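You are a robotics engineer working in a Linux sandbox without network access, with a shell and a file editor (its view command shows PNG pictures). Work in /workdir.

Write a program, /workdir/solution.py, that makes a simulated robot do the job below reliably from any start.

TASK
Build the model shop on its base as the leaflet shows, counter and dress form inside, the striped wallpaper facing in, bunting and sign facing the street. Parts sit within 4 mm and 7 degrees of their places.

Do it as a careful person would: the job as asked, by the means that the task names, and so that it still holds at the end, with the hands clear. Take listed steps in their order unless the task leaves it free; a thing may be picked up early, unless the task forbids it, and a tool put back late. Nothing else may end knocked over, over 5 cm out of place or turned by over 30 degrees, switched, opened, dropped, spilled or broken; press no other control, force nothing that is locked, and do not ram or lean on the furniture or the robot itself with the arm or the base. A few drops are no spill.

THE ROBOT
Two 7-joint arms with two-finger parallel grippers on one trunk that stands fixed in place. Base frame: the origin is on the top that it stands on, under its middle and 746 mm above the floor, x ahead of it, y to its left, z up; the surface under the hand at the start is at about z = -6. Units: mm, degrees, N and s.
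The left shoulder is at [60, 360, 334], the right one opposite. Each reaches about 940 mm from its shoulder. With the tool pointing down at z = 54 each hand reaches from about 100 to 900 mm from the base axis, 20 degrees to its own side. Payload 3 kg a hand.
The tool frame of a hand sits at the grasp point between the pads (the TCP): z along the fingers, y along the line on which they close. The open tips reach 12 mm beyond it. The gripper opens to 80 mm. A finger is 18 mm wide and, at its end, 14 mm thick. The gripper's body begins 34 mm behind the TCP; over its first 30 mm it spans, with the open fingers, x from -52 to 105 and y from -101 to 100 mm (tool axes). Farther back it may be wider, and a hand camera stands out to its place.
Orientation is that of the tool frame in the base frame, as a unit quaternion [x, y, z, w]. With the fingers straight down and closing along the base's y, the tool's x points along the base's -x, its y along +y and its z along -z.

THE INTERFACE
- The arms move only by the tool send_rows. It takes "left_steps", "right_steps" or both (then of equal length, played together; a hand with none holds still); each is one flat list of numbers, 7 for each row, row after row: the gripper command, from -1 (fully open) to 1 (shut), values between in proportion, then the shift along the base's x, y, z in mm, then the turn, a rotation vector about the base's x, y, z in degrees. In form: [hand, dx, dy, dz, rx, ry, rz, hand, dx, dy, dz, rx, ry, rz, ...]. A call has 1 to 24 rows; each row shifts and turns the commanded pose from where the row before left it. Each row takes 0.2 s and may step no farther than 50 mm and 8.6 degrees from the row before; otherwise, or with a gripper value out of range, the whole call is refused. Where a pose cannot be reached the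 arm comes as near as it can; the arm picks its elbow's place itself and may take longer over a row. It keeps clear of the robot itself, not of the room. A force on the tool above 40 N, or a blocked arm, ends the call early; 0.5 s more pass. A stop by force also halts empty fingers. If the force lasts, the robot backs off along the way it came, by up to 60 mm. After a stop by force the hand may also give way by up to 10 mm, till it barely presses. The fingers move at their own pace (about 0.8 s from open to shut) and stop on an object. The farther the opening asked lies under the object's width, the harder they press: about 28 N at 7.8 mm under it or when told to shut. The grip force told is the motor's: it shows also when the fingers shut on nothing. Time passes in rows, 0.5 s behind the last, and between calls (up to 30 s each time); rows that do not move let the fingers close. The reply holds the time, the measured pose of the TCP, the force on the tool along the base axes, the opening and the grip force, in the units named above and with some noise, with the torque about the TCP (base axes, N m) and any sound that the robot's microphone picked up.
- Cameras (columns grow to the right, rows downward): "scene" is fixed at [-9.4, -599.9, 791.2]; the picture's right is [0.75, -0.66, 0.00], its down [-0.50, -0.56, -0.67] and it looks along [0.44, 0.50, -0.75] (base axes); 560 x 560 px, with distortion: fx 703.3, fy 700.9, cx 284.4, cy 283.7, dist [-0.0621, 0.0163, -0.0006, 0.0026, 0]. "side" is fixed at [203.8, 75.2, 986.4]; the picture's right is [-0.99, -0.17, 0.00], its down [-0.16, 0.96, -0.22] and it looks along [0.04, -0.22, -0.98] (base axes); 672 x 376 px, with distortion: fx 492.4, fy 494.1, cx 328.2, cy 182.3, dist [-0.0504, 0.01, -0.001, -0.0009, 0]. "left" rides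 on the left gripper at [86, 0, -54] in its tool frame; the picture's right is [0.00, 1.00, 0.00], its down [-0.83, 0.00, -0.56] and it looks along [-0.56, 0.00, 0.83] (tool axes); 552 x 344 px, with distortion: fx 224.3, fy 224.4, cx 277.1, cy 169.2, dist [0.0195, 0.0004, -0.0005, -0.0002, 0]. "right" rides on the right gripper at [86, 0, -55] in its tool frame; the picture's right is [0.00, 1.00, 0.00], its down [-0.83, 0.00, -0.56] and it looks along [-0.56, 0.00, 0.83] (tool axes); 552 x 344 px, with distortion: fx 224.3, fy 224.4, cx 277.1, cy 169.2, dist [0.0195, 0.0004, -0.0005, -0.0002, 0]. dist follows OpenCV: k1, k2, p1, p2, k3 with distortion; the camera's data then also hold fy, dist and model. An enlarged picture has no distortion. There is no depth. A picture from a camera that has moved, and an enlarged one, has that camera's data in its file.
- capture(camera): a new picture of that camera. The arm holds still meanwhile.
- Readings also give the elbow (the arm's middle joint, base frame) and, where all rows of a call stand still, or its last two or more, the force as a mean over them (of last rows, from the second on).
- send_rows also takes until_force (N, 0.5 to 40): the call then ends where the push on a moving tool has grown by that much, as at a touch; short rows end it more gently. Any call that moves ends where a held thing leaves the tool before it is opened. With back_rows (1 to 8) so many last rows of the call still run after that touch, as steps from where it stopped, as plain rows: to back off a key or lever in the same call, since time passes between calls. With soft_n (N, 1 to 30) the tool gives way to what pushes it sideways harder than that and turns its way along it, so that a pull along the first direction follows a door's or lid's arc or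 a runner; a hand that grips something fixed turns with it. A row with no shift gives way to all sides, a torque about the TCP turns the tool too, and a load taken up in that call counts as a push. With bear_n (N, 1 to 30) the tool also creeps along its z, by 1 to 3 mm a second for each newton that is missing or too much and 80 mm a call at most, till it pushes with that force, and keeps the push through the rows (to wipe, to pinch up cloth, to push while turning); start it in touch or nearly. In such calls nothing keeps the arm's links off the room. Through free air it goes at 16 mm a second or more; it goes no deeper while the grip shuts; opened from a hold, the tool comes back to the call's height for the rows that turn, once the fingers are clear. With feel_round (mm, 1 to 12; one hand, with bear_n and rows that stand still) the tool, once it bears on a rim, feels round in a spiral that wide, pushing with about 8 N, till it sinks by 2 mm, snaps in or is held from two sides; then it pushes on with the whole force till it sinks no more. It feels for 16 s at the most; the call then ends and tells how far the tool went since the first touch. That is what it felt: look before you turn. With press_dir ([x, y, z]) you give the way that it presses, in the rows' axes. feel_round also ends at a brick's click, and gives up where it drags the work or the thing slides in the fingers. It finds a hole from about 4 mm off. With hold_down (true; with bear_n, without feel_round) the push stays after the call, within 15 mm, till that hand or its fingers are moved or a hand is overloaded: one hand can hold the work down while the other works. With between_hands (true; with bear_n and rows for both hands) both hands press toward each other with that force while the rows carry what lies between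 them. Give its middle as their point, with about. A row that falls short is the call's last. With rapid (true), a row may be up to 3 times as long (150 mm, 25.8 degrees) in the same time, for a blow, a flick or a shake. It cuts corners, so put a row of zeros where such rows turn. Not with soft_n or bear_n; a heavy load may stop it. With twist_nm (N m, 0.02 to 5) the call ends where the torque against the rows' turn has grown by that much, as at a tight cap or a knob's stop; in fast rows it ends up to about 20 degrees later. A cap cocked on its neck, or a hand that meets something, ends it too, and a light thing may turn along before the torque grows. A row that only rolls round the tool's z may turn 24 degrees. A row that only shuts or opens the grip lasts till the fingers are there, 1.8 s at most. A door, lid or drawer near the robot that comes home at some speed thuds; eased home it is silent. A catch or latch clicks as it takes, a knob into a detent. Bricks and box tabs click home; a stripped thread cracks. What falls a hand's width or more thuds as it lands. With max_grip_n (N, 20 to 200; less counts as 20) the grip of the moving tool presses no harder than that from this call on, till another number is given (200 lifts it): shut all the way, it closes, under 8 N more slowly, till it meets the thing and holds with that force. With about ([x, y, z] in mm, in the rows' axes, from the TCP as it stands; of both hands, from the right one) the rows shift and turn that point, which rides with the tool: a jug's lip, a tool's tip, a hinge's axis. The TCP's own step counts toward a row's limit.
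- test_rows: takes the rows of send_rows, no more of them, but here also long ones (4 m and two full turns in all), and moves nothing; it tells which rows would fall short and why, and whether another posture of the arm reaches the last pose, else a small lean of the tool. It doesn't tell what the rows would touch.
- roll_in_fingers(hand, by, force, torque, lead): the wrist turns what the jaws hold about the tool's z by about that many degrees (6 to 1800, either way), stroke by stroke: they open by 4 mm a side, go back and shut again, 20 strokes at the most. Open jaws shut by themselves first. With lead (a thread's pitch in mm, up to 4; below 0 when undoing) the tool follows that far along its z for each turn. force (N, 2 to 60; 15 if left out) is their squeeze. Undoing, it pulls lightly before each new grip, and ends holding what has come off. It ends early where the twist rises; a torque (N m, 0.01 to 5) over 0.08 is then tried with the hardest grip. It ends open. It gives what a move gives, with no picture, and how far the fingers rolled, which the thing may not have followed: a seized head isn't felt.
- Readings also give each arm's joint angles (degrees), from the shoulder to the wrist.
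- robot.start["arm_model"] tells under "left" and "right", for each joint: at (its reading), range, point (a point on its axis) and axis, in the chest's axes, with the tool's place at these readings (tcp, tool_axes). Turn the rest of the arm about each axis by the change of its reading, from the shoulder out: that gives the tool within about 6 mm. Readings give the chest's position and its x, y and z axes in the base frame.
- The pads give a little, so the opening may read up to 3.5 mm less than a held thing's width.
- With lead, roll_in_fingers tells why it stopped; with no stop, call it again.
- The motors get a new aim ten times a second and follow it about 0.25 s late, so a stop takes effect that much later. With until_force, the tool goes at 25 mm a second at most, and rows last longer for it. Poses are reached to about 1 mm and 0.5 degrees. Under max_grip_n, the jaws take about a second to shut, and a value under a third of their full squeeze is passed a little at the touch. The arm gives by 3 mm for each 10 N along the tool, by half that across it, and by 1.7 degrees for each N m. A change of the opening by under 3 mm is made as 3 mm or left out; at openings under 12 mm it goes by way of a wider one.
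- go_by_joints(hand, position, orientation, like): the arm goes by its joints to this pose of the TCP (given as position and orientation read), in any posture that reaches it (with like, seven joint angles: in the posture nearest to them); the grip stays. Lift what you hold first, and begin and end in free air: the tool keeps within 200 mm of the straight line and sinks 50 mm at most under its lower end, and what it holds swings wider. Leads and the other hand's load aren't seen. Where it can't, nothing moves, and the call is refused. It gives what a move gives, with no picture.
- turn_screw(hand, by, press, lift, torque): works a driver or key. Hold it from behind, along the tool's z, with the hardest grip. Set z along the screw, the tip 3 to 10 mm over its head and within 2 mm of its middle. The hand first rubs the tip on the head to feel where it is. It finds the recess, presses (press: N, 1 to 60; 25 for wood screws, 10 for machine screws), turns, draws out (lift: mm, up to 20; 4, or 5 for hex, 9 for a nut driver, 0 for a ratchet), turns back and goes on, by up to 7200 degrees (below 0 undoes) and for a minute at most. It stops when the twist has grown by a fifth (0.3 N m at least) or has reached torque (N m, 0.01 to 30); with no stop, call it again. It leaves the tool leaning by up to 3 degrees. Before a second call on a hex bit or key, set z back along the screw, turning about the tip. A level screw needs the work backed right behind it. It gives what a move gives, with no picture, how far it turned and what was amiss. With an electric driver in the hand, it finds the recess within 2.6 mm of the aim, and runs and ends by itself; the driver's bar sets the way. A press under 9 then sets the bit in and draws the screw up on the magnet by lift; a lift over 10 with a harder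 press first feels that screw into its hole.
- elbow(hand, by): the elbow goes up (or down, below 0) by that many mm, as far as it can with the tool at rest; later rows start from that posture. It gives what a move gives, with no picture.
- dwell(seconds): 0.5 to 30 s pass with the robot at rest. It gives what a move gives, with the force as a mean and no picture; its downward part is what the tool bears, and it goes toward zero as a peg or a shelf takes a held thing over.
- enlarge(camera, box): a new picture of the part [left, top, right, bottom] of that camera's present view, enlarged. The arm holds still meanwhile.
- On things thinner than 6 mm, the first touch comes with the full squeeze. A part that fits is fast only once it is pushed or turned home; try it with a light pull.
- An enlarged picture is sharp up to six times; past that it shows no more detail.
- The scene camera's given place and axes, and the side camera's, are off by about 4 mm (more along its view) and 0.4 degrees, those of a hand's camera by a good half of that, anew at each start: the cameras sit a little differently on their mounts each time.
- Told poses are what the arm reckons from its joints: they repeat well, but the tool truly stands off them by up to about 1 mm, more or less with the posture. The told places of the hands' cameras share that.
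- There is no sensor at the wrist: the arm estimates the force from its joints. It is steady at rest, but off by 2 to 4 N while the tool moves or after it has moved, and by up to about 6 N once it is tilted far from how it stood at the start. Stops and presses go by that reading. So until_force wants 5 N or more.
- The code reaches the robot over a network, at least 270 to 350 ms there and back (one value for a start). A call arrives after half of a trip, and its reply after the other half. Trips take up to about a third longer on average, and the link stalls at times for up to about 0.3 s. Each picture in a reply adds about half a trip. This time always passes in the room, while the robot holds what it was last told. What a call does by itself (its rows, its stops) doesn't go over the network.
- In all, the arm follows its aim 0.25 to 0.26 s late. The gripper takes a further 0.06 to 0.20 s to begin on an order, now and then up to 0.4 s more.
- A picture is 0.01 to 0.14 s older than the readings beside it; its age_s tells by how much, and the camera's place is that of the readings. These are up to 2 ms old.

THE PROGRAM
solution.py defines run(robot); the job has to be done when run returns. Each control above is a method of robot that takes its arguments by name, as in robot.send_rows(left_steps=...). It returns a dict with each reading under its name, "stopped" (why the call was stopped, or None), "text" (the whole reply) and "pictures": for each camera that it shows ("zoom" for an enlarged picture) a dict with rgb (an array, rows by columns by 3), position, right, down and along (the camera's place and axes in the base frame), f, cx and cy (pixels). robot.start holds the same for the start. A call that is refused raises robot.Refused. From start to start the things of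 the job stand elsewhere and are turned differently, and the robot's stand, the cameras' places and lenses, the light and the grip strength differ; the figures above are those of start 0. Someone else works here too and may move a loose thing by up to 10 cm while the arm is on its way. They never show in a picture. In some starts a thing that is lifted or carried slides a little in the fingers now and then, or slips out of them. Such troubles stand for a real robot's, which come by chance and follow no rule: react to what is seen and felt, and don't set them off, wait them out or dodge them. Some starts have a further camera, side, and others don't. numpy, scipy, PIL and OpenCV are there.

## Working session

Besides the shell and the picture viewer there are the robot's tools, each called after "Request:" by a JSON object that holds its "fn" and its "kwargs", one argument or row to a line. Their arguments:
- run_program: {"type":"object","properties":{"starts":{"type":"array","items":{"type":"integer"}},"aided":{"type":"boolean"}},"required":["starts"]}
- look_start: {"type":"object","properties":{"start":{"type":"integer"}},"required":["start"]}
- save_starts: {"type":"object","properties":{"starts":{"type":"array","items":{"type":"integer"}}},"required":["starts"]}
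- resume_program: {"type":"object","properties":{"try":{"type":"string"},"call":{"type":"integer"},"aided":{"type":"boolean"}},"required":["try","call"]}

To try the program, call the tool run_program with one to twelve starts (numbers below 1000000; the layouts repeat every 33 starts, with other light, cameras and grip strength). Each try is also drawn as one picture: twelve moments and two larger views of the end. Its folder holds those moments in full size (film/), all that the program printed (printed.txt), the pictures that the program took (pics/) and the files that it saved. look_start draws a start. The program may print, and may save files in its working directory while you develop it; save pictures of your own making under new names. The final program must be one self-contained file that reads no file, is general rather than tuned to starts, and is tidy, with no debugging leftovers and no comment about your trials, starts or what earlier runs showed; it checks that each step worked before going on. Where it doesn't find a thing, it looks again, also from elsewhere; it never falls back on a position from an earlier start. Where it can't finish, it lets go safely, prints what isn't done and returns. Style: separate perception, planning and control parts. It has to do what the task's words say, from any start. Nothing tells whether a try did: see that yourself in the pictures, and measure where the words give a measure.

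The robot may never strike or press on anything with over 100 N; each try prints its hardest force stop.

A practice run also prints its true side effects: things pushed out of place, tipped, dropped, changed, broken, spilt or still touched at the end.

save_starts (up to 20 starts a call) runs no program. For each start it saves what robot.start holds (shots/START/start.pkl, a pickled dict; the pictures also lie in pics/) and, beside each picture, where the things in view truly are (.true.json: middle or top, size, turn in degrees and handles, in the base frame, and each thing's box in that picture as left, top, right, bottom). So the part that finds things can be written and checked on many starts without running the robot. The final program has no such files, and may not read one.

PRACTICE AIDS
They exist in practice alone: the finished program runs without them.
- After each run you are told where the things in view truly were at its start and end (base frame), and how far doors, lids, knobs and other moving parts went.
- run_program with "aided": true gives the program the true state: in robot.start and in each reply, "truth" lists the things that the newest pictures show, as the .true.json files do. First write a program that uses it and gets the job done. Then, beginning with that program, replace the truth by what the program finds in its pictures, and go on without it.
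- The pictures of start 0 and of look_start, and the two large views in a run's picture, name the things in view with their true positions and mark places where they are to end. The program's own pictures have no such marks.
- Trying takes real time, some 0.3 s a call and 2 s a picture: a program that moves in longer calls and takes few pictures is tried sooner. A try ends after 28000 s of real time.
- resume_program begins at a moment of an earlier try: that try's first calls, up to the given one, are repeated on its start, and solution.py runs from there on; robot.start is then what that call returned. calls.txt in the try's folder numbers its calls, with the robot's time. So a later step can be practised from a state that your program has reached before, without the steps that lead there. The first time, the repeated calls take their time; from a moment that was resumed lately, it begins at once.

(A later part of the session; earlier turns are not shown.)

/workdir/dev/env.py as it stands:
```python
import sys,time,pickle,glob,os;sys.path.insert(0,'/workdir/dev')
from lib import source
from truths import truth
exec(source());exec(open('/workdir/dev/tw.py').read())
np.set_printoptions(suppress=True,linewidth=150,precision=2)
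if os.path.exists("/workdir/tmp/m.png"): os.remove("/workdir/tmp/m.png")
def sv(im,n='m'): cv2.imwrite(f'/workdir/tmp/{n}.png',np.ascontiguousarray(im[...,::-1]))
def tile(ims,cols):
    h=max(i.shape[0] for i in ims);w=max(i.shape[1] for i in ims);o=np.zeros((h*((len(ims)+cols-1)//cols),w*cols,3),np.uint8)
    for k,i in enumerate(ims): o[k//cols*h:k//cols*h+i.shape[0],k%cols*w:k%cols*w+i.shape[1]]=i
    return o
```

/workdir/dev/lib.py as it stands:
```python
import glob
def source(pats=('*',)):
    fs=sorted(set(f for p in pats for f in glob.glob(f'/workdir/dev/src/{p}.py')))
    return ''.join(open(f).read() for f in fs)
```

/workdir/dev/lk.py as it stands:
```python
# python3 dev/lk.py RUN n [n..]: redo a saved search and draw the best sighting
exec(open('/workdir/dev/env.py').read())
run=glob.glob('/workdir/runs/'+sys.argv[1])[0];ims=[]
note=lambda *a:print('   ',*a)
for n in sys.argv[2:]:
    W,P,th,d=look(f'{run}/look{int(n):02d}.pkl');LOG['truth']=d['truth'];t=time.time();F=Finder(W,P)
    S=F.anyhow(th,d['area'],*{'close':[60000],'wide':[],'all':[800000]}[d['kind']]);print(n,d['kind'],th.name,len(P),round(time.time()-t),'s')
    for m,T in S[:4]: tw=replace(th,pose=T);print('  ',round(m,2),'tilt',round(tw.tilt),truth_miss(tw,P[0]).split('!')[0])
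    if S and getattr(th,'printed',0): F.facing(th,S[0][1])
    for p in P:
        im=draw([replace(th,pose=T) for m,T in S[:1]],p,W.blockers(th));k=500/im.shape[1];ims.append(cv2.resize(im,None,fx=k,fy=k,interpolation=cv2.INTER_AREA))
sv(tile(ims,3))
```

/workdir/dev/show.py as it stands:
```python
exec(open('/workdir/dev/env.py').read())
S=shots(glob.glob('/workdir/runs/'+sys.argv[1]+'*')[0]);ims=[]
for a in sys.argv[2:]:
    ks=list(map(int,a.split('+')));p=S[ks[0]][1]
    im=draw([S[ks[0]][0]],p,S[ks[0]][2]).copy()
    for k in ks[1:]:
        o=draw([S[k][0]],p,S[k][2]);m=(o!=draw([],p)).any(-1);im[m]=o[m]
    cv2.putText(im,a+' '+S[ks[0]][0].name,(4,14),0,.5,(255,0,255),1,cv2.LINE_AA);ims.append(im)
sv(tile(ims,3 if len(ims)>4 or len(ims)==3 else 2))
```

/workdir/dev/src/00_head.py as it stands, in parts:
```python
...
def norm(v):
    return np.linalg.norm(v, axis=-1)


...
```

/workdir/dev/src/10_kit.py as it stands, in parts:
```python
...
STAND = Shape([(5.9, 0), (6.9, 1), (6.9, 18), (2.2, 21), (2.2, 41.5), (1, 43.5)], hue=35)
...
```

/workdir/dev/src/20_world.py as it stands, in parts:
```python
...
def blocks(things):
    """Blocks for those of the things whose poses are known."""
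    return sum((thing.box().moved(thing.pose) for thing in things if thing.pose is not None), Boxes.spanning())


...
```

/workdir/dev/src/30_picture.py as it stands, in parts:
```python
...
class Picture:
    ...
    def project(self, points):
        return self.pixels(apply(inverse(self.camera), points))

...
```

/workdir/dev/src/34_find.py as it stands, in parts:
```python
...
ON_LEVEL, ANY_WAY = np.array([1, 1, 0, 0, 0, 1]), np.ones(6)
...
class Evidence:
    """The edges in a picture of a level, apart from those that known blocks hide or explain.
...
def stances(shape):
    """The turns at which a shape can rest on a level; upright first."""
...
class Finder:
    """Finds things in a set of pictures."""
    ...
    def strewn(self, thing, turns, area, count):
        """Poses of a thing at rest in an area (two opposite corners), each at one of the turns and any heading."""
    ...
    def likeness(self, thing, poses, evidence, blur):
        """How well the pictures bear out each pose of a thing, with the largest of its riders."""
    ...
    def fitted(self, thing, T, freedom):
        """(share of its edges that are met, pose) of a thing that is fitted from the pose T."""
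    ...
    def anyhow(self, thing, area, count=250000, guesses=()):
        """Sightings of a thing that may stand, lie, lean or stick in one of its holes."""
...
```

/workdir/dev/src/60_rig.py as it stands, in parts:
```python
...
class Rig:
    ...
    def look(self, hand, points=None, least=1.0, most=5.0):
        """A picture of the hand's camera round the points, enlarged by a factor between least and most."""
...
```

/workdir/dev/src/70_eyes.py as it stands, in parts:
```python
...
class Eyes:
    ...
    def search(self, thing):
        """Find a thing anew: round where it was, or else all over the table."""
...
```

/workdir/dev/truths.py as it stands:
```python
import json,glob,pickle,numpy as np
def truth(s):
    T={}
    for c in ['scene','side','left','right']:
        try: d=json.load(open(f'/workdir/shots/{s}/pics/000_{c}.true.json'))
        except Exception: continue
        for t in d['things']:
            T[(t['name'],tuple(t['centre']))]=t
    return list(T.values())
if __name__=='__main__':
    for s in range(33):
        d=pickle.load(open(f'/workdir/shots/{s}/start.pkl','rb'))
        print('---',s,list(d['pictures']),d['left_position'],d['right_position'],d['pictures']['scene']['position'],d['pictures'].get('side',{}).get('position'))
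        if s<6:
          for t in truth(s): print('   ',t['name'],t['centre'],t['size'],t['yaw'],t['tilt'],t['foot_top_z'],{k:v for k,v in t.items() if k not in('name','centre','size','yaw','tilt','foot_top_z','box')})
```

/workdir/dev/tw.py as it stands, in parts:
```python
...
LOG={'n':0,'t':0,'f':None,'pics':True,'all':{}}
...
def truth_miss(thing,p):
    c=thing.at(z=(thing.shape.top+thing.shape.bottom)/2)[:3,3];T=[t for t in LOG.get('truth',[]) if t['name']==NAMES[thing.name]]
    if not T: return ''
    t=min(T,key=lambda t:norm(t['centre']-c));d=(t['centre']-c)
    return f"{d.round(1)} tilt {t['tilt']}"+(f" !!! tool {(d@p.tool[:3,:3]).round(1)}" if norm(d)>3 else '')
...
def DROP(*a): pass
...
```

Request:
{"fn": "run_program", "kwargs": {
  "starts": [1,2,3,4,5,6],
  "aided": true
}}

```text
start 1: the program ran to its end; ended at 1076 s after 475 calls; force stops 0; side effects: none; picture: runs/028_start1/film.png
truly, at the start (base frame, mm): shop base middle [267.0, -363.0, 3.0], turned -80.0 degrees; shop counter middle [275.0, -586.0, 11.0], turned -174.0 degrees; dress form stand middle [530.0, -143.0, 17.0], turned 101.0 degrees; dress form middle [58.0, -593.0, 12.0], turned 22.0 degrees; long shop wall middle [325.0, -159.0, 39.0], turned -109.0 degrees; short shop wall middle [218.0, -78.0, 39.0], turned -109.0 degrees; short shop wall middle [231.0, -172.0, 39.0], turned -109.0 degrees; gate panel middle [256.0, -96.0, 39.0], turned -109.0 degrees; window panel middle [285.0, -146.0, 39.0], turned -109.0 degrees; shop roof middle [444.0, -457.0, 5.0], turned -106.0 degrees; shop sign middle [175.0, -74.0, 17.0], turned -109.0 degrees; chimney middle [62.0, -540.0, 12.0], turned 158.0 degrees; rose pot middle [242.0, -524.0, 11.0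], turned -89.0 degrees; rose pot middle [185.0, -532.0, 11.0], turned -172.0 degrees; street lamp middle [151.0, -145.0, 42.0], turned -109.0 degrees; pearl stud middle [459.0, 69.0, 6.0], turned 87.0 degrees
truly, at the end (base frame, mm): shop base middle [355.0, -304.0, 3.0], turned 29.0 degrees; shop counter middle [318.0, -296.0, 16.0], turned -151.0 degrees; dress form stand middle [333.0, -310.0, 16.0], turned 144.0 degrees; long shop wall middle [325.0, -159.0, 39.0], turned -109.0 degrees; short shop wall middle [218.0, -78.0, 39.0], turned -109.0 degrees; short shop wall middle [231.0, -172.0, 39.0], turned -109.0 degrees; gate panel middle [256.0, -96.0, 39.0], turned -109.0 degrees; window panel middle [285.0, -146.0, 39.0], turned -109.0 degrees; shop roof middle [444.0, -457.0, 5.0], turned -106.0 degrees; shop sign middle [175.0, -74.0, 17.0], turned -109.0 degrees; rose pot middle [242.0, -524.0, 11.0], turned -89.0 degrees; rose pot middle [185.0, -532.0, 11.0], turned -172.0 degrees; street lamp middle [151.0, -145.0, 42.0], turned -109.0 degrees; book cover middle [245.0, -757.0, 11.0], turned -93.0 degrees; board rest middle [245.0, -757.0, 2.0], turned -93.0 degrees; book page middle [330.0, -762.0, 10.0], turned -93.0 degrees
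Not done, since the stand is not where it was. Not seated: stand, dress form, long wall, left wall, right wall, window, gate, roof, chimney, sign, lamp, left pot, middle pot.
t 1071.3 BAD [('stand', [-48.5, -13.4, -5.6], 90, 0), ('dress form', [-426.3, -127.6, -32.9], 0, 0), ('long wall', [44.1, 97.1, 0.4], 0, 138), ('left wall', [24.3, 154.8, 0.4], 0, 48), ('right wall', [-113.2, 154.8, 0.4], 0, 132), ('window', [-11.0, 175.0, 0.4], 0, 138), ('gate', [59.5, 232.7, 0.4], 0, 138), ('roof', [3.7, -197.7, -74.3], 0, 135), ('chimney', [-421.6, -94.5, -82.6], 0, 39), ('sign', [-34.6, 282.8, -78.1], 0, 138), ('lamp', [-174.8, 273.8, 0.6], 0, 0), ('left pot', [-132.0, -103.7, -5.1], 0, 0), ('middle pot', [-188.5, -103.7, -5.1], 0, 0)]

start 2: the program ran to its end; ended at 1113 s after 629 calls; force stops 0; side effects: none; picture: runs/028_start2/film.png
truly, at the start (base frame, mm): shop base middle [239.0, -171.0, -3.0], turned -89.0 degrees; shop counter middle [273.0, -352.0, 6.0], turned 84.0 degrees; dress form stand middle [115.0, 77.0, 12.0], turned 34.0 degrees; dress form middle [326.0, -179.0, 7.0], turned -95.0 degrees; long shop wall middle [402.0, 67.0, 35.0], turned -106.0 degrees; short shop wall middle [283.0, 147.0, 35.0], turned -106.0 degrees; short shop wall middle [302.0, 48.0, 35.0], turned -106.0 degrees; gate panel middle [325.0, 130.0, 35.0], turned -106.0 degrees; window panel middle [358.0, 79.0, 35.0], turned -106.0 degrees; shop roof middle [416.0, -298.0, -1.0], turned 125.0 degrees; shop sign middle [236.0, 150.0, 12.0], turned -106.0 degrees; chimney middle [92.0, -182.0, 7.0], turned 1.0 degrees; rose pot middle [466.0, -155.0, 6.0], turned -166.0 degrees; rose pot middle [193.0, -374.0, 6.0], turned 46.0 degrees; street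 lamp middle [214.0, 72.0, 38.0], turned -106.0 degrees; shop leaflet middle [618.0, -216.0, 122.0], turned -91.0 degrees
truly, at the end (base frame, mm): shop base middle [260.0, -96.0, -3.0], turned -176.0 degrees; shop counter middle [292.0, -121.0, 11.0], turned 3.0 degrees; dress form stand middle [233.0, -119.0, 17.0], turned -101.0 degrees; dress form middle [233.0, -119.0, 42.0], turned -57.0 degrees; long shop wall middle [263.0, -144.0, 35.0], turned -176.0 degrees; short shop wall middle [335.0, -114.0, 35.0], turned 94.0 degrees; short shop wall middle [188.0, -123.0, 35.0], turned -86.0 degrees; gate panel middle [308.0, -90.0, 35.0], turned -176.0 degrees; window panel middle [232.0, -95.0, 35.0], turned -176.0 degrees; shop roof middle [262.0, -118.0, 79.0], turned -176.0 degrees; shop sign middle [273.0, -101.0, 96.0], turned -176.0 degrees; chimney middle [208.0, -133.0, 95.0], turned 4.0 degrees; rose pot middle [275.0, -59.0, 11.0], turned 141.0 degrees; rose pot middle [336.0, -55.0, 11.0], turned 94.0 degrees; street lamp middle [179.0, -63.0, 38.0], turned 4.0 degrees; book back board middle [285.0, -740.0, 14.0], turned -90.0 degrees
t 1106.6 BAD []

start 3: the program ran to its end; ended at 1158 s after 682 calls; force stops 0; side effects: none; picture: runs/028_start3/film.png
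truly, at the start (base frame, mm): shop base middle [289.0, -184.0, 2.0], turned -91.0 degrees; shop counter middle [176.0, -349.0, 11.0], turned -24.0 degrees; dress form stand middle [528.0, -115.0, 17.0], turned -101.0 degrees; dress form middle [329.0, -354.0, 12.0], turned 114.0 degrees; long shop wall middle [411.0, 41.0, 40.0], turned -92.0 degrees; short shop wall middle [275.0, 90.0, 40.0], turned -92.0 degrees; short shop wall middle [318.0, -3.0, 40.0], turned -92.0 degrees; gate panel middle [321.0, 84.0, 40.0], turned -92.0 degrees; window panel middle [365.0, 42.0, 40.0], turned -92.0 degrees; shop roof middle [510.0, -276.0, 4.0], turned 100.0 degrees; shop sign middle [229.0, 81.0, 17.0], turned -92.0 degrees; chimney middle [415.0, -179.0, 11.0], turned -135.0 degrees; rose pot middle [404.0, -336.0, 10.0], turned -53.0 degrees; rose pot middle [474.0, -115.0, 10.0], turned 63.0 degrees; street lamp middle [227.0, 0.0, 44.0], turned -92.0 degrees; book cover middle [345.0, -562.0, 9.0], turned -87.0 degrees
truly, at the end (base frame, mm): shop base middle [264.0, -160.0, 2.0], turned 151.0 degrees; shop counter middle [277.0, -198.0, 16.0], turned -29.0 degrees; dress form stand middle [229.0, -164.0, 22.0], turned -43.0 degrees; dress form middle [229.0, -164.0, 47.0], turned 5.0 degrees; long shop wall middle [240.0, -202.0, 40.0], turned 151.0 degrees; short shop wall middle [318.0, -216.0, 40.0], turned 60.0 degrees; short shop wall middle [187.0, -143.0, 40.0], turned -119.0 degrees; gate panel middle [308.0, -181.0, 40.0], turned 151.0 degrees; window panel middle [240.0, -143.0, 40.0], turned 151.0 degrees; shop roof middle [253.0, -180.0, 84.0], turned 151.0 degrees; shop sign middle [272.0, -171.0, 102.0], turned 151.0 degrees; chimney middle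 [199.0, -161.0, 101.0], turned 151.0 degrees; rose pot middle [351.0, -166.0, 16.0], turned -63.0 degrees; rose pot middle [297.0, -136.0, 16.0], turned -180.0 degrees; street lamp middle [213.0, -87.0, 44.0], turned -14.0 degrees; spacer strip middle [249.0, -714.0, 7.0], turned 3.0 degrees
t 1152.3 BAD []

start 4: the program ran to its end; ended at 1033 s after 612 calls; force stops 0; side effects: none; picture: runs/028_start4/film.png
truly, at the start (base frame, mm): shop base middle [155.0, -94.0, -1.0], turned 171.0 degrees; shop counter middle [339.0, -101.0, 9.0], turned 146.0 degrees; dress form stand middle [109.0, -191.0, 15.0], turned 134.0 degrees; dress form middle [436.0, -346.0, 10.0], turned -138.0 degrees; long shop wall middle [493.0, 55.0, 40.0], turned -93.0 degrees; short shop wall middle [349.0, 110.0, 40.0], turned -93.0 degrees; short shop wall middle [393.0, 10.0, 40.0], turned -93.0 degrees; gate panel middle [397.0, 102.0, 40.0], turned -93.0 degrees; window panel middle [444.0, 57.0, 40.0], turned -93.0 degrees; shop roof middle [463.0, -164.0, 2.0], turned 141.0 degrees; shop sign middle [300.0, 101.0, 15.0], turned -93.0 degrees; chimney middle [294.0, -185.0, 9.0], turned -78.0 degrees; rose pot middle [254.0, -321.0, 8.0], turned -68.0 degrees; rose pot middle [251.0, -255.0, 8.0], turned 41.0 degrees; street lamp middle [296.0, 15.0, 44.0], turned -93.0 degrees; book page middle [336.0, -558.0, 6.0], turned -97.0 degrees
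truly, at the end (base frame, mm): shop base middle [155.0, -94.0, -1.0], turned 171.0 degrees; shop counter middle [182.0, -127.0, 14.0], turned 171.0 degrees; dress form stand middle [121.0, -111.0, 21.0], turned 129.0 degrees; dress form middle [121.0, -111.0, 47.0], turned 137.0 degrees; long shop wall middle [147.0, -145.0, 40.0], turned 171.0 degrees; short shop wall middle [229.0, -130.0, 40.0], turned 81.0 degrees; short shop wall middle [73.0, -106.0, 40.0], turned -99.0 degrees; gate panel middle [207.0, -99.0, 40.0], turned 171.0 degrees; window panel middle [125.0, -86.0, 40.0], turned 171.0 degrees; shop roof middle [152.0, -118.0, 87.0], turned 172.0 degrees; shop sign middle [167.0, -103.0, 105.0], turned 172.0 degrees; chimney middle [91.0, -120.0, 105.0], turned -98.0 degrees; rose pot middle [244.0, -69.0, 14.0], turned -44.0 degrees; rose pot middle [180.0, -58.0, 14.0], turned 108.0 degrees; street lamp middle [78.0, -41.0, 44.0], turned -84.0 degrees; book back board middle [269.0, -741.0, 14.0], turned -97.0 degrees
t 1026.5 BAD []

start 5: the program ran to its end; ended at 366 s after 165 calls; force stops 0; side effects: none; picture: runs/028_start5/film.png
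truly, at the start (base frame, mm): shop base middle [162.0, -187.0, 1.0], turned -33.0 degrees; shop counter middle [283.0, -472.0, 10.0], turned 9.0 degrees; dress form stand middle [365.0, -284.0, 15.0], turned 15.0 degrees; dress form middle [267.0, -363.0, 10.0], turned -152.0 degrees; long shop wall middle [323.0, 19.0, 37.0], turned -124.0 degrees; short shop wall middle [241.0, 126.0, 37.0], turned -124.0 degrees; short shop wall middle [228.0, 31.0, 37.0], turned -124.0 degrees; gate panel middle [273.0, 98.0, 37.0], turned -124.0 degrees; window panel middle [288.0, 43.0, 37.0], turned -124.0 degrees; shop roof middle [364.0, -155.0, 3.0], turned -97.0 degrees; shop sign middle [200.0, 143.0, 15.0], turned -124.0 degrees; chimney middle [311.0, -393.0, 10.0], turned -81.0 degrees; rose pot middle [451.0, -198.0, 9.0], turned 103.0 degrees; rose pot middle [430.0, -56.0, 9.0], turned 30.0 degrees; street lamp middle [157.0, 79.0, 40.0], turned -124.0 degrees; shop leaflet middle [579.0, -205.0, 123.0], turned -91.0 degrees
truly, at the end (base frame, mm): shop base middle [162.0, -187.0, 1.0], turned -33.0 degrees; shop counter middle [283.0, -472.0, 10.0], turned 9.0 degrees; dress form stand middle [365.0, -284.0, 15.0], turned 15.0 degrees; dress form middle [267.0, -363.0, 10.0], turned -152.0 degrees; long shop wall middle [323.0, 19.0, 37.0], turned -124.0 degrees; short shop wall middle [241.0, 126.0, 37.0], turned -124.0 degrees; short shop wall middle [228.0, 31.0, 37.0], turned -124.0 degrees; gate panel middle [273.0, 98.0, 37.0], turned -124.0 degrees; window panel middle [288.0, 43.0, 37.0], turned -124.0 degrees; shop roof middle [364.0, -155.0, 3.0], turned -97.0 degrees; shop sign middle [200.0, 143.0, 15.0], turned -124.0 degrees; chimney middle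 [311.0, -393.0, 10.0], turned -81.0 degrees; rose pot middle [451.0, -198.0, 9.0], turned 103.0 degrees; rose pot middle [430.0, -56.0, 9.0], turned 30.0 degrees; street lamp middle [157.0, 79.0, 40.0], turned -124.0 degrees; book back board middle [294.0, -757.0, 18.0], turned -90.0 degrees
Not done, since the counter is not where it was. Not seated: counter, stand, dress form, long wall, left wall, right wall, window, gate, roof, chimney, sign, lamp, left pot, middle pot.
t 351.4 BAD [('counter', [285.2, -197.9, -4.1], 0, 42), ('stand', [196.4, 10.2, -4.8], 0, 0), ('dress form', [157.3, -109.4, -33.3], 0, 0), ('long wall', [22.8, 215.7, 0.1], 0, 91), ('left wall', [6.1, 197.8, 0.1], 0, 1), ('right wall', [-132.8, 197.8, 0.1], 0, 179), ('window', [-46.2, 264.4, 0.1], 0, 91), ('gate', [-16.5, 302.3, 0.1], 0, 91), ('roof', [152.0, 115.9, -75.1], 0, 64), ('chimney', [185.8, -122.1, -83.5], 0, 42), ('sign', [-136.4, 291.7, -79.0], 0, 91), ('lamp', [-223.3, 256.5, 0.2], 0, 0), ('left pot', [227.6, 290.1, -5.2], 0, 0), ('middle pot', [265.5, 182.4, -5.2], 0, 0)]

start 6: the program ran to its end; ended at 1074 s after 638 calls; force stops 0; side effects: none; picture: runs/028_start6/film.png
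truly, at the start (base frame, mm): shop base middle [322.0, -328.0, 2.0], turned -88.0 degrees; shop counter middle [209.0, -211.0, 11.0], turned -171.0 degrees; dress form stand middle [210.0, -295.0, 16.0], turned 143.0 degrees; dress form middle [125.0, -554.0, 11.0], turned -9.0 degrees; long shop wall middle [478.0, -59.0, 39.0], turned -68.0 degrees; short shop wall middle [337.0, -68.0, 39.0], turned -68.0 degrees; short shop wall middle [412.0, -134.0, 39.0], turned -68.0 degrees; gate panel middle [380.0, -56.0, 39.0], turned -68.0 degrees; window panel middle [436.0, -76.0, 39.0], turned -68.0 degrees; shop roof middle [488.0, -427.0, 4.0], turned 80.0 degrees; shop sign middle [299.0, -94.0, 16.0], turned -68.0 degrees; chimney middle [401.0, -499.0, 11.0], turned 22.0 degrees; rose pot middle [323.0, -538.0, 10.0], turned -29.0 degrees; rose pot middle [201.0, -433.0, 10.0], turned -1.0 degrees; street lamp middle [329.0, -168.0, 42.0], turned -68.0 degrees; shop leaflet middle [665.0, -269.0, 119.0], turned -87.0 degrees
truly, at the end (base frame, mm): shop base middle [372.0, -327.0, 2.0], turned -146.0 degrees; shop counter middle [411.0, -332.0, 15.0], turned -146.0 degrees; dress form stand middle [359.0, -359.0, 21.0], turned -155.0 degrees; dress form middle [359.0, -358.0, 45.0], turned 73.0 degrees; long shop wall middle [398.0, -365.0, 39.0], turned -146.0 degrees; short shop wall middle [444.0, -305.0, 39.0], turned 124.0 degrees; short shop wall middle [324.0, -385.0, 39.0], turned -56.0 degrees; gate panel middle [409.0, -298.0, 39.0], turned -146.0 degrees; window panel middle [347.0, -340.0, 39.0], turned -146.0 degrees; shop roof middle [384.0, -345.0, 82.0], turned -146.0 degrees; shop sign middle [384.0, -325.0, 99.0], turned -146.0 degrees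; chimney middle [344.0, -384.0, 98.0], turned 34.0 degrees; rose pot middle [366.0, -287.0, 15.0], turned 151.0 degrees; rose pot middle [416.0, -254.0, 15.0], turned 137.0 degrees; street lamp middle [286.0, -339.0, 42.0], turned 4.0 degrees; book page middle [207.0, -699.0, 9.0], turned -92.0 degrees
t 1067.7 BAD []
```

```bash
cd /workdir && cat > dev/lg.py <<'E'
# compact log: one line per carry; only odd ones unless 'all'
import sys,re,glob
def ints(s): return ','.join(f'{float(x):.0f}' for x in s.split())
for f in sorted(glob.glob('/workdir/runs/'+sys.argv[1]+'/log.txt')):
    print('#',f.split('/')[-2]);line='';odd=False
    def flush():
        global line,odd
        if line and (odd or len(sys.argv)>2): print(line[:460])
        line='';odd=False
    for l in open(f):
        w=l.split()
        if len(w)<2: continue
        k=w[1];m=re.search(r'\[([^\]]*)\] tilt (\d+)',l);miss=f' ({ints(m[1])} t{m[2]})' if m and '!!!' in l else ''
        if k=='====': flush();line=w[0]+' '+re.sub(r'(\d+\.\d)\d+',r'\1',' '.join(w[2:])).replace(' to base','').replace(' lean ',' L').replace('.0 ',' ')+':';odd='rescue' in l or 'handover' in l
        elif k=='pushed': line+=f' p{float(w[4]):.0f}';odd|=line.count(' p')>5
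        elif k=='confirm':
            if 0<=float(w[-1])<.55: line+=f' c:{w[2][:4]}{float(w[-1]):.2f}';odd=True
        elif k=='fit':
            s=float(w[3].split('/')[0])
            if s<.45 or miss: line+=f' [{w[2][:7]} {w[3]}{miss}]';odd=True
        elif k=='sighted':
            a,b=map(float,re.findall(r' (\d\.\d+|0)(?= )',l[7:])[:2])
            if a<.8 or miss: line+=f' S:{w[2][:4]} {a:.2f}/{b:.2f}{miss}';odd=True
        elif k=='examined':
            a,b=map(float,re.findall(r' (\d+\.\d+)',l[7:])[:2]);line+=f' E:{w[2][:4]} {a:.2f} t{b:.0f}{miss}';odd|=a<.8 or bool(miss)
        elif k=='saved':
            if w[3] in('wide','all','close'): line+=f' {w[3][0]}{w[2]}'
        elif k=='inspected':
            if float(w[2])<.5: line+=f' i{float(w[2]):.2f}';odd|=float(w[2])<.42
        elif k=='aligned':
            if float(w[-1])<.6: line+=f' a{float(w[-1]):.2f}'
        elif k=='lift': line+=' ^'+w[0]
        elif k=='calibrated':
            if miss: line+=' CAL'+miss;odd=True
        elif k in('shut','END','GO','shares','centre'): pass
        elif k=='REPLY':
            if 'left the tool' in l: line+=' DROP'+w[0];odd=True
            elif 'ound' in l or 'block' in l or 'above 40' in l or 'go_by' in l: line+=' {'+w[0]+re.sub(r'stopped in row \d+ \(\w+ hand\)','',' '.join(w[2:]))[:110]+'}';odd=True
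        elif k=='REFUSED': line+=' REF'
        elif k=='TROUBLE': line+=' <'+' '.join(w[2:]).replace('the ','').replace('is not where it was','LOST')[:60]+'>';odd=True
        else: line+=' <'+re.sub(r'(\d+\.\d\d)\d+',r'\1',' '.join(w[1:]))[:90]+'>';odd=True
    flush()
E
python3 dev/lg.py '028*'
```

```text
# 028_start1
 c3 E:left 1.00 t1 S:stan 0.69/0.52 c4 E:stan 0.97 t0
311 stand left 1.3 L0.0: ^335 DROP343 <stand LOST> w8 c9 E:stan 0.43 t114 (18,-92,-2 t90) c10 E:stan 0.46 t138 (36,-189,-10 t90) c11 E:stan 0.47 t85 (28,-96,-1 t90) c12 E:stan 0.36 t143 (51,-147,-9 t90) a13 c14 E:stan 0.45 t119 (-146,-534,13 t90) c15 E:stan 0.46 t118 (99,-137,-8 t90) c16 E:stan 0.40 t101 (71,-218,1 t90) c17 E:stan 0.46 t108 (104,-367,18 t90) <stand LOST> w18 c19 E:stan 0.42 t37 (39,-182,-16 t90) c20 E:stan 0.36 t113 (39,-185,-2 t90) c21 E:
# 028_start2
404 dress form left 0.9 L0 to stand: [031_dre 0.00/268 (-22,-49,-1 t0)] <dress form LOST> w7 c8 E:dres 1.09 t0
918 lamp left 1.7 L12.0: ^942 p1 p1 [139_lam 0.84/99 (0,-2,-3 t0)]
1029 middle pot left 5.6 L30.0: ^1048 [152_mid 0.73/111 (-1,-3,-1 t1)] p-0
# 028_start3
756 chimney left 0.9 L0 to roof: ^771 p9 p9 p8 i0.39 p9 p9 p8 p8 p9 i0.46 p9 p9 p8 p8 p9 i0.39 p-0
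982 left pot left 3.3 L30.0: ^1000 p8 p8 p8 p8 p8 p-0
# 028_start4
 c3 E:left 0.95 t0 S:stan 0.74/0.43
708 lamp left 3.6 L-12.0: ^727 [125_lam 0.37/112] p1
805 middle pot right 4.8 L40.0: [139_mid 0.35/164] <middle pot LOST> w5 c6 E:midd 0.92 t1
864 middle pot right 4.6 L40.0: [141_mid 0.34/167] <middle pot LOST> w7 c8 E:midd 0.95 t0
918 middle pot right 4.7 L40.0: ^935 p9 p9 p9 p-0 a0.59 [168_mid 0.41/88]
# 028_start5
153 counter right 5.3 L40.0: <counter LOST> w6 c7 E:coun 1.08 t0
220 counter right 5.3 L40.0: <counter LOST> w8 c9 E:coun 1.08 t0
271 counter right 5.3 L40.0: <counter LOST> w10 c11 E:coun 1.08 t0
323 counter right 5.3 L40.0: <counter LOST> <SHORT ["right hand out of reach, approached as far as the arm can: row 15 (row 15: the arm>
# 028_start6
 c3 E:left 1.03 t0 S:stan 0.79/0.61 c4 E:stan 0.99 t0
719 chimney right 2.1 L-22 to roof: ^734 p9 p9 p9 p9 p10 p1 p1
961 middle pot right 6.6 L30.0: ^980 p8 p8 p8 p8 p0
```

```bash
cd /workdir && grep -A9 "^   153" runs/028_start5/log.txt | cut -c1-250 | tail -9; grep SHORT runs/028_start5/log.txt | cut -c1-600;  python3 dev/lk.py 028_start1 8
```

```text
   175   fit 001_counter 0.84/51 [-1.34  0.77 -0.14 -0.01 -0.    0.67] true-est [ 1.3 -0.6  0.7] tilt 0
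   178   fit 002_counter 0.83/117 [-0.04  0.11 -0.25  0.01  0.01  0.  ] true-est [ 1.3 -0.7  0.8] tilt 0
   181   REPLY send_rows ['stopped in row 3 (right hand): the f']
   181 TROUBLE the counter is not where it was
   199   saved 6 wide
   220   saved 7 close
   220 examined counter 1.083 0.0 [ 0.7 -0.   0.6] tilt 0
   220 ==== counter right 5.351 lean 40.0 to base
   226   fit 003_counter 0.85/51 [-0.37  0.3  -0.51 -0.01  0.    0.04] true-est [ 1.1 -0.3  1.1] tilt 0
   358 SHORT ["right hand out of reach, approached as far as the arm can: row 15 (row 15: the arm would meet the robot's body; short by 12.0 mm and 0.0 degrees)"]
8 wide stand 3 8 s
   0.65 tilt 101 [ 29.6 -96.5   0.7] tilt 90 
   0.48 tilt 101 [ 102.7 -120.8    0.7] tilt 90 
   0.44 tilt 36 [  40.4 -165.4  -11.6] tilt 90 
   0.44 tilt 172 [  33.5 -174.5  -14.4] tilt 90 
```

View /workdir/tmp/m.png

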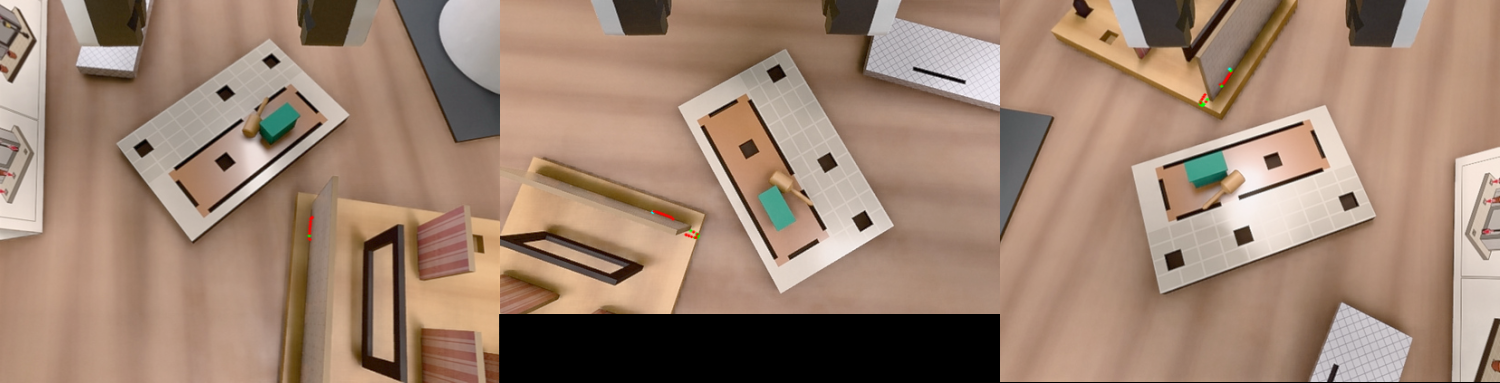

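```bash
cd /workdir && grep -n "" runs/028_start5/calls.txt | awk '$0 ~ / 1(7[0-9]|8[0-4])\./' | cut -c1-330 | head; python3 dev/show.py 028_start5 1 2; python3 - <<'E'
import cv2
a=cv2.imread('/workdir/tmp/m.png');import glob
b=[cv2.imread(f) for f in sorted(glob.glob('/workdir/runs/028_start5/film/*'))[7:9]];print(sorted(glob.glob('/workdir/runs/028_start5/film/*')))
import numpy as np
b=np.hstack(b);o=np.zeros((a.shape[0]+b.shape[0],max(a.shape[1],b.shape[1]),3),np.uint8);o[:a.shape[0],:a.shape[1]]=a;o[a.shape[0]:,:b.shape[1]]=b;cv2.imwrite('/workdir/tmp/m.png',o)
E
```

```text
75:75 170.6 s go_by_joints
76:76 175.1 s go_by_joints
77:77 175.4 s test_rows
78:78 175.8 s enlarge
79:79 177.8 s send_rows
80:80 178.1 s enlarge
81:81 181.0 s send_rows
82:82 182.7 s send_rows
83:83 184.7 s send_rows
['/workdir/runs/028_start5/film/00_0s.png', '/workdir/runs/028_start5/film/01_18s.png', '/workdir/runs/028_start5/film/02_43s.png', '/workdir/runs/028_start5/film/03_64s.png', '/workdir/runs/028_start5/film/04_82s.png', '/workdir/runs/028_start5/film/05_121s.png', '/workdir/runs/028_start5/film/06_165s.png', '/workdir/runs/028_start5/film/07_195s.png', '/workdir/runs/028_start5/film/08_233s.png', '/workdir/runs/028_start5/film/09_276s.png', '/workdir/runs/028_start5/film/10_330s.png', '/workdir/runs/028_start5/film/11_366s.png']
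```

View /workdir/tmp/m.png

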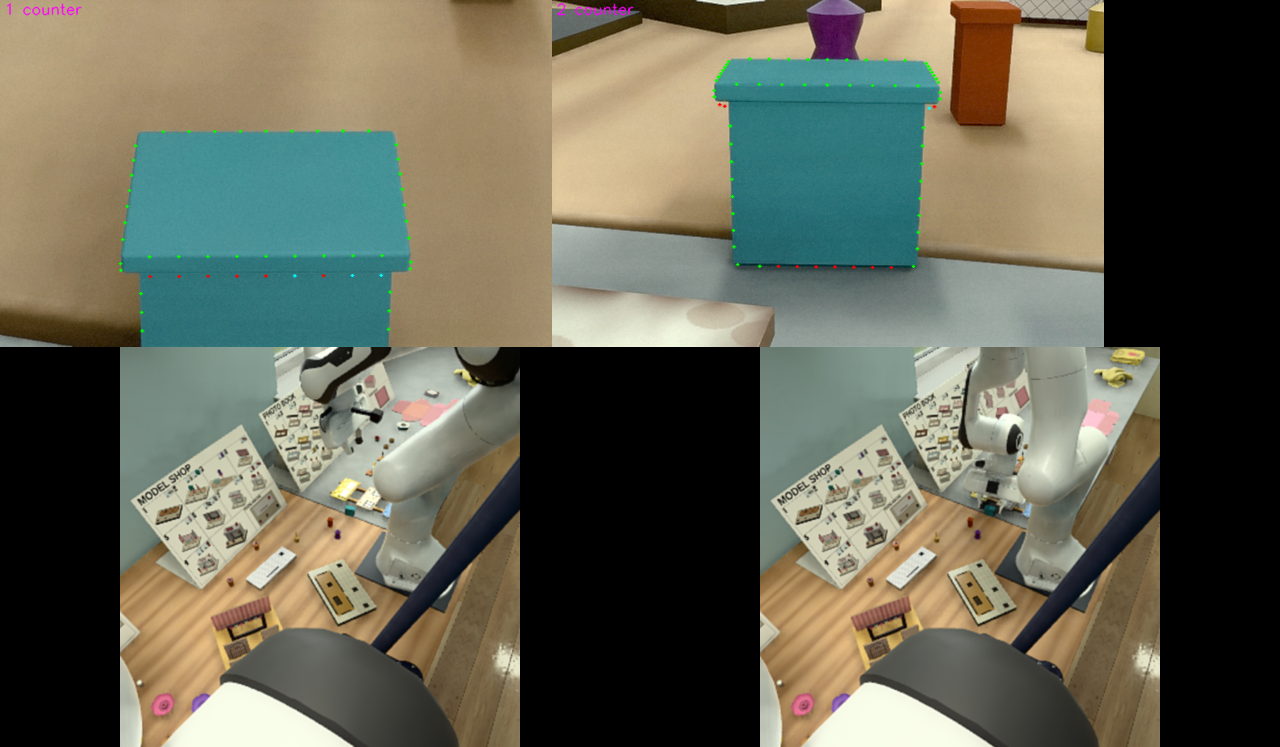

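```bash
cd /workdir && cat > tmp/a.py <<'E'
exec(open('/workdir/dev/env.py').read())
W,P,th,d=look('runs/028_start1/look08.pkl');LOG['truth']=d['truth'];F=Finder(W,P)
t=[t for t in d['truth'] if t['name']=='dress form stand'][0];print(t)
area=np.array(t['centre'][:2])+[[-3],[3]]
for hue in (35,None):
  STAND.hue=hue
  S=F.anyhow(th,area,20000)
  for m,T in S[:3]: tw=replace(th,pose=T);print(hue,round(m,2),round(F.fitted(th,T,ON_LEVEL)[0],2),'tilt',round(tw.tilt),truth_miss(tw,P[0]).split('!')[0])
T=S[0][1];ev=[Evidence(p,W.table,blocks([W.things['counter']])) for p in P]
for b in (1,2,3): print(b,F.likeness(th,T[None],ev,b), np.percentile(F.likeness(th,F.strewn(th,stances(STAND),d['area'],100000),ev,b),[99,99.9,99.99]))
ims=[]
for p,e in zip(P,ev):
    u=p.project(replace(th,pose=T).middle).astype(int);sl=np.s_[u[1]-60:u[1]+60,u[0]-60:u[0]+60]
    ims+=[cv2.resize(x[sl][::-1,::-1],None,fx=3,fy=3,interpolation=cv2.INTER_CUBIC) for x in (p.rgb,np.uint8(np.dstack([norm(e.edges).clip(0,1)*255]*2+[e.open*100])))]
sv(tile(ims[::2]+ims[1::2],3))
E
python3 tmp/a.py
```

```text
{'name': 'dress form stand', 'centre': [333.0, -310.0, 16.0], 'size': [13.0, 13.0, 41.0], 'yaw': 144.0, 'tilt': 90, 'foot_top_z': [7.0, 25.0]}
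35 0.69 0.59 tilt 90 [-0.1  0.4  0.4] tilt 90
35 0.58 0.5 tilt 101 [-0.7 -0.7  0.7] tilt 90
None 0.68 0.58 tilt 90 [-0.1  0.4  0.5] tilt 90
None 0.59 0.49 tilt 101 [-0.8 -0.7  0.7] tilt 90
1 [0.16] [0.06 0.09 0.13]
2 [0.13] [0.07 0.11 0.15]
3 [0.12] [0.08 0.12 0.16]
```

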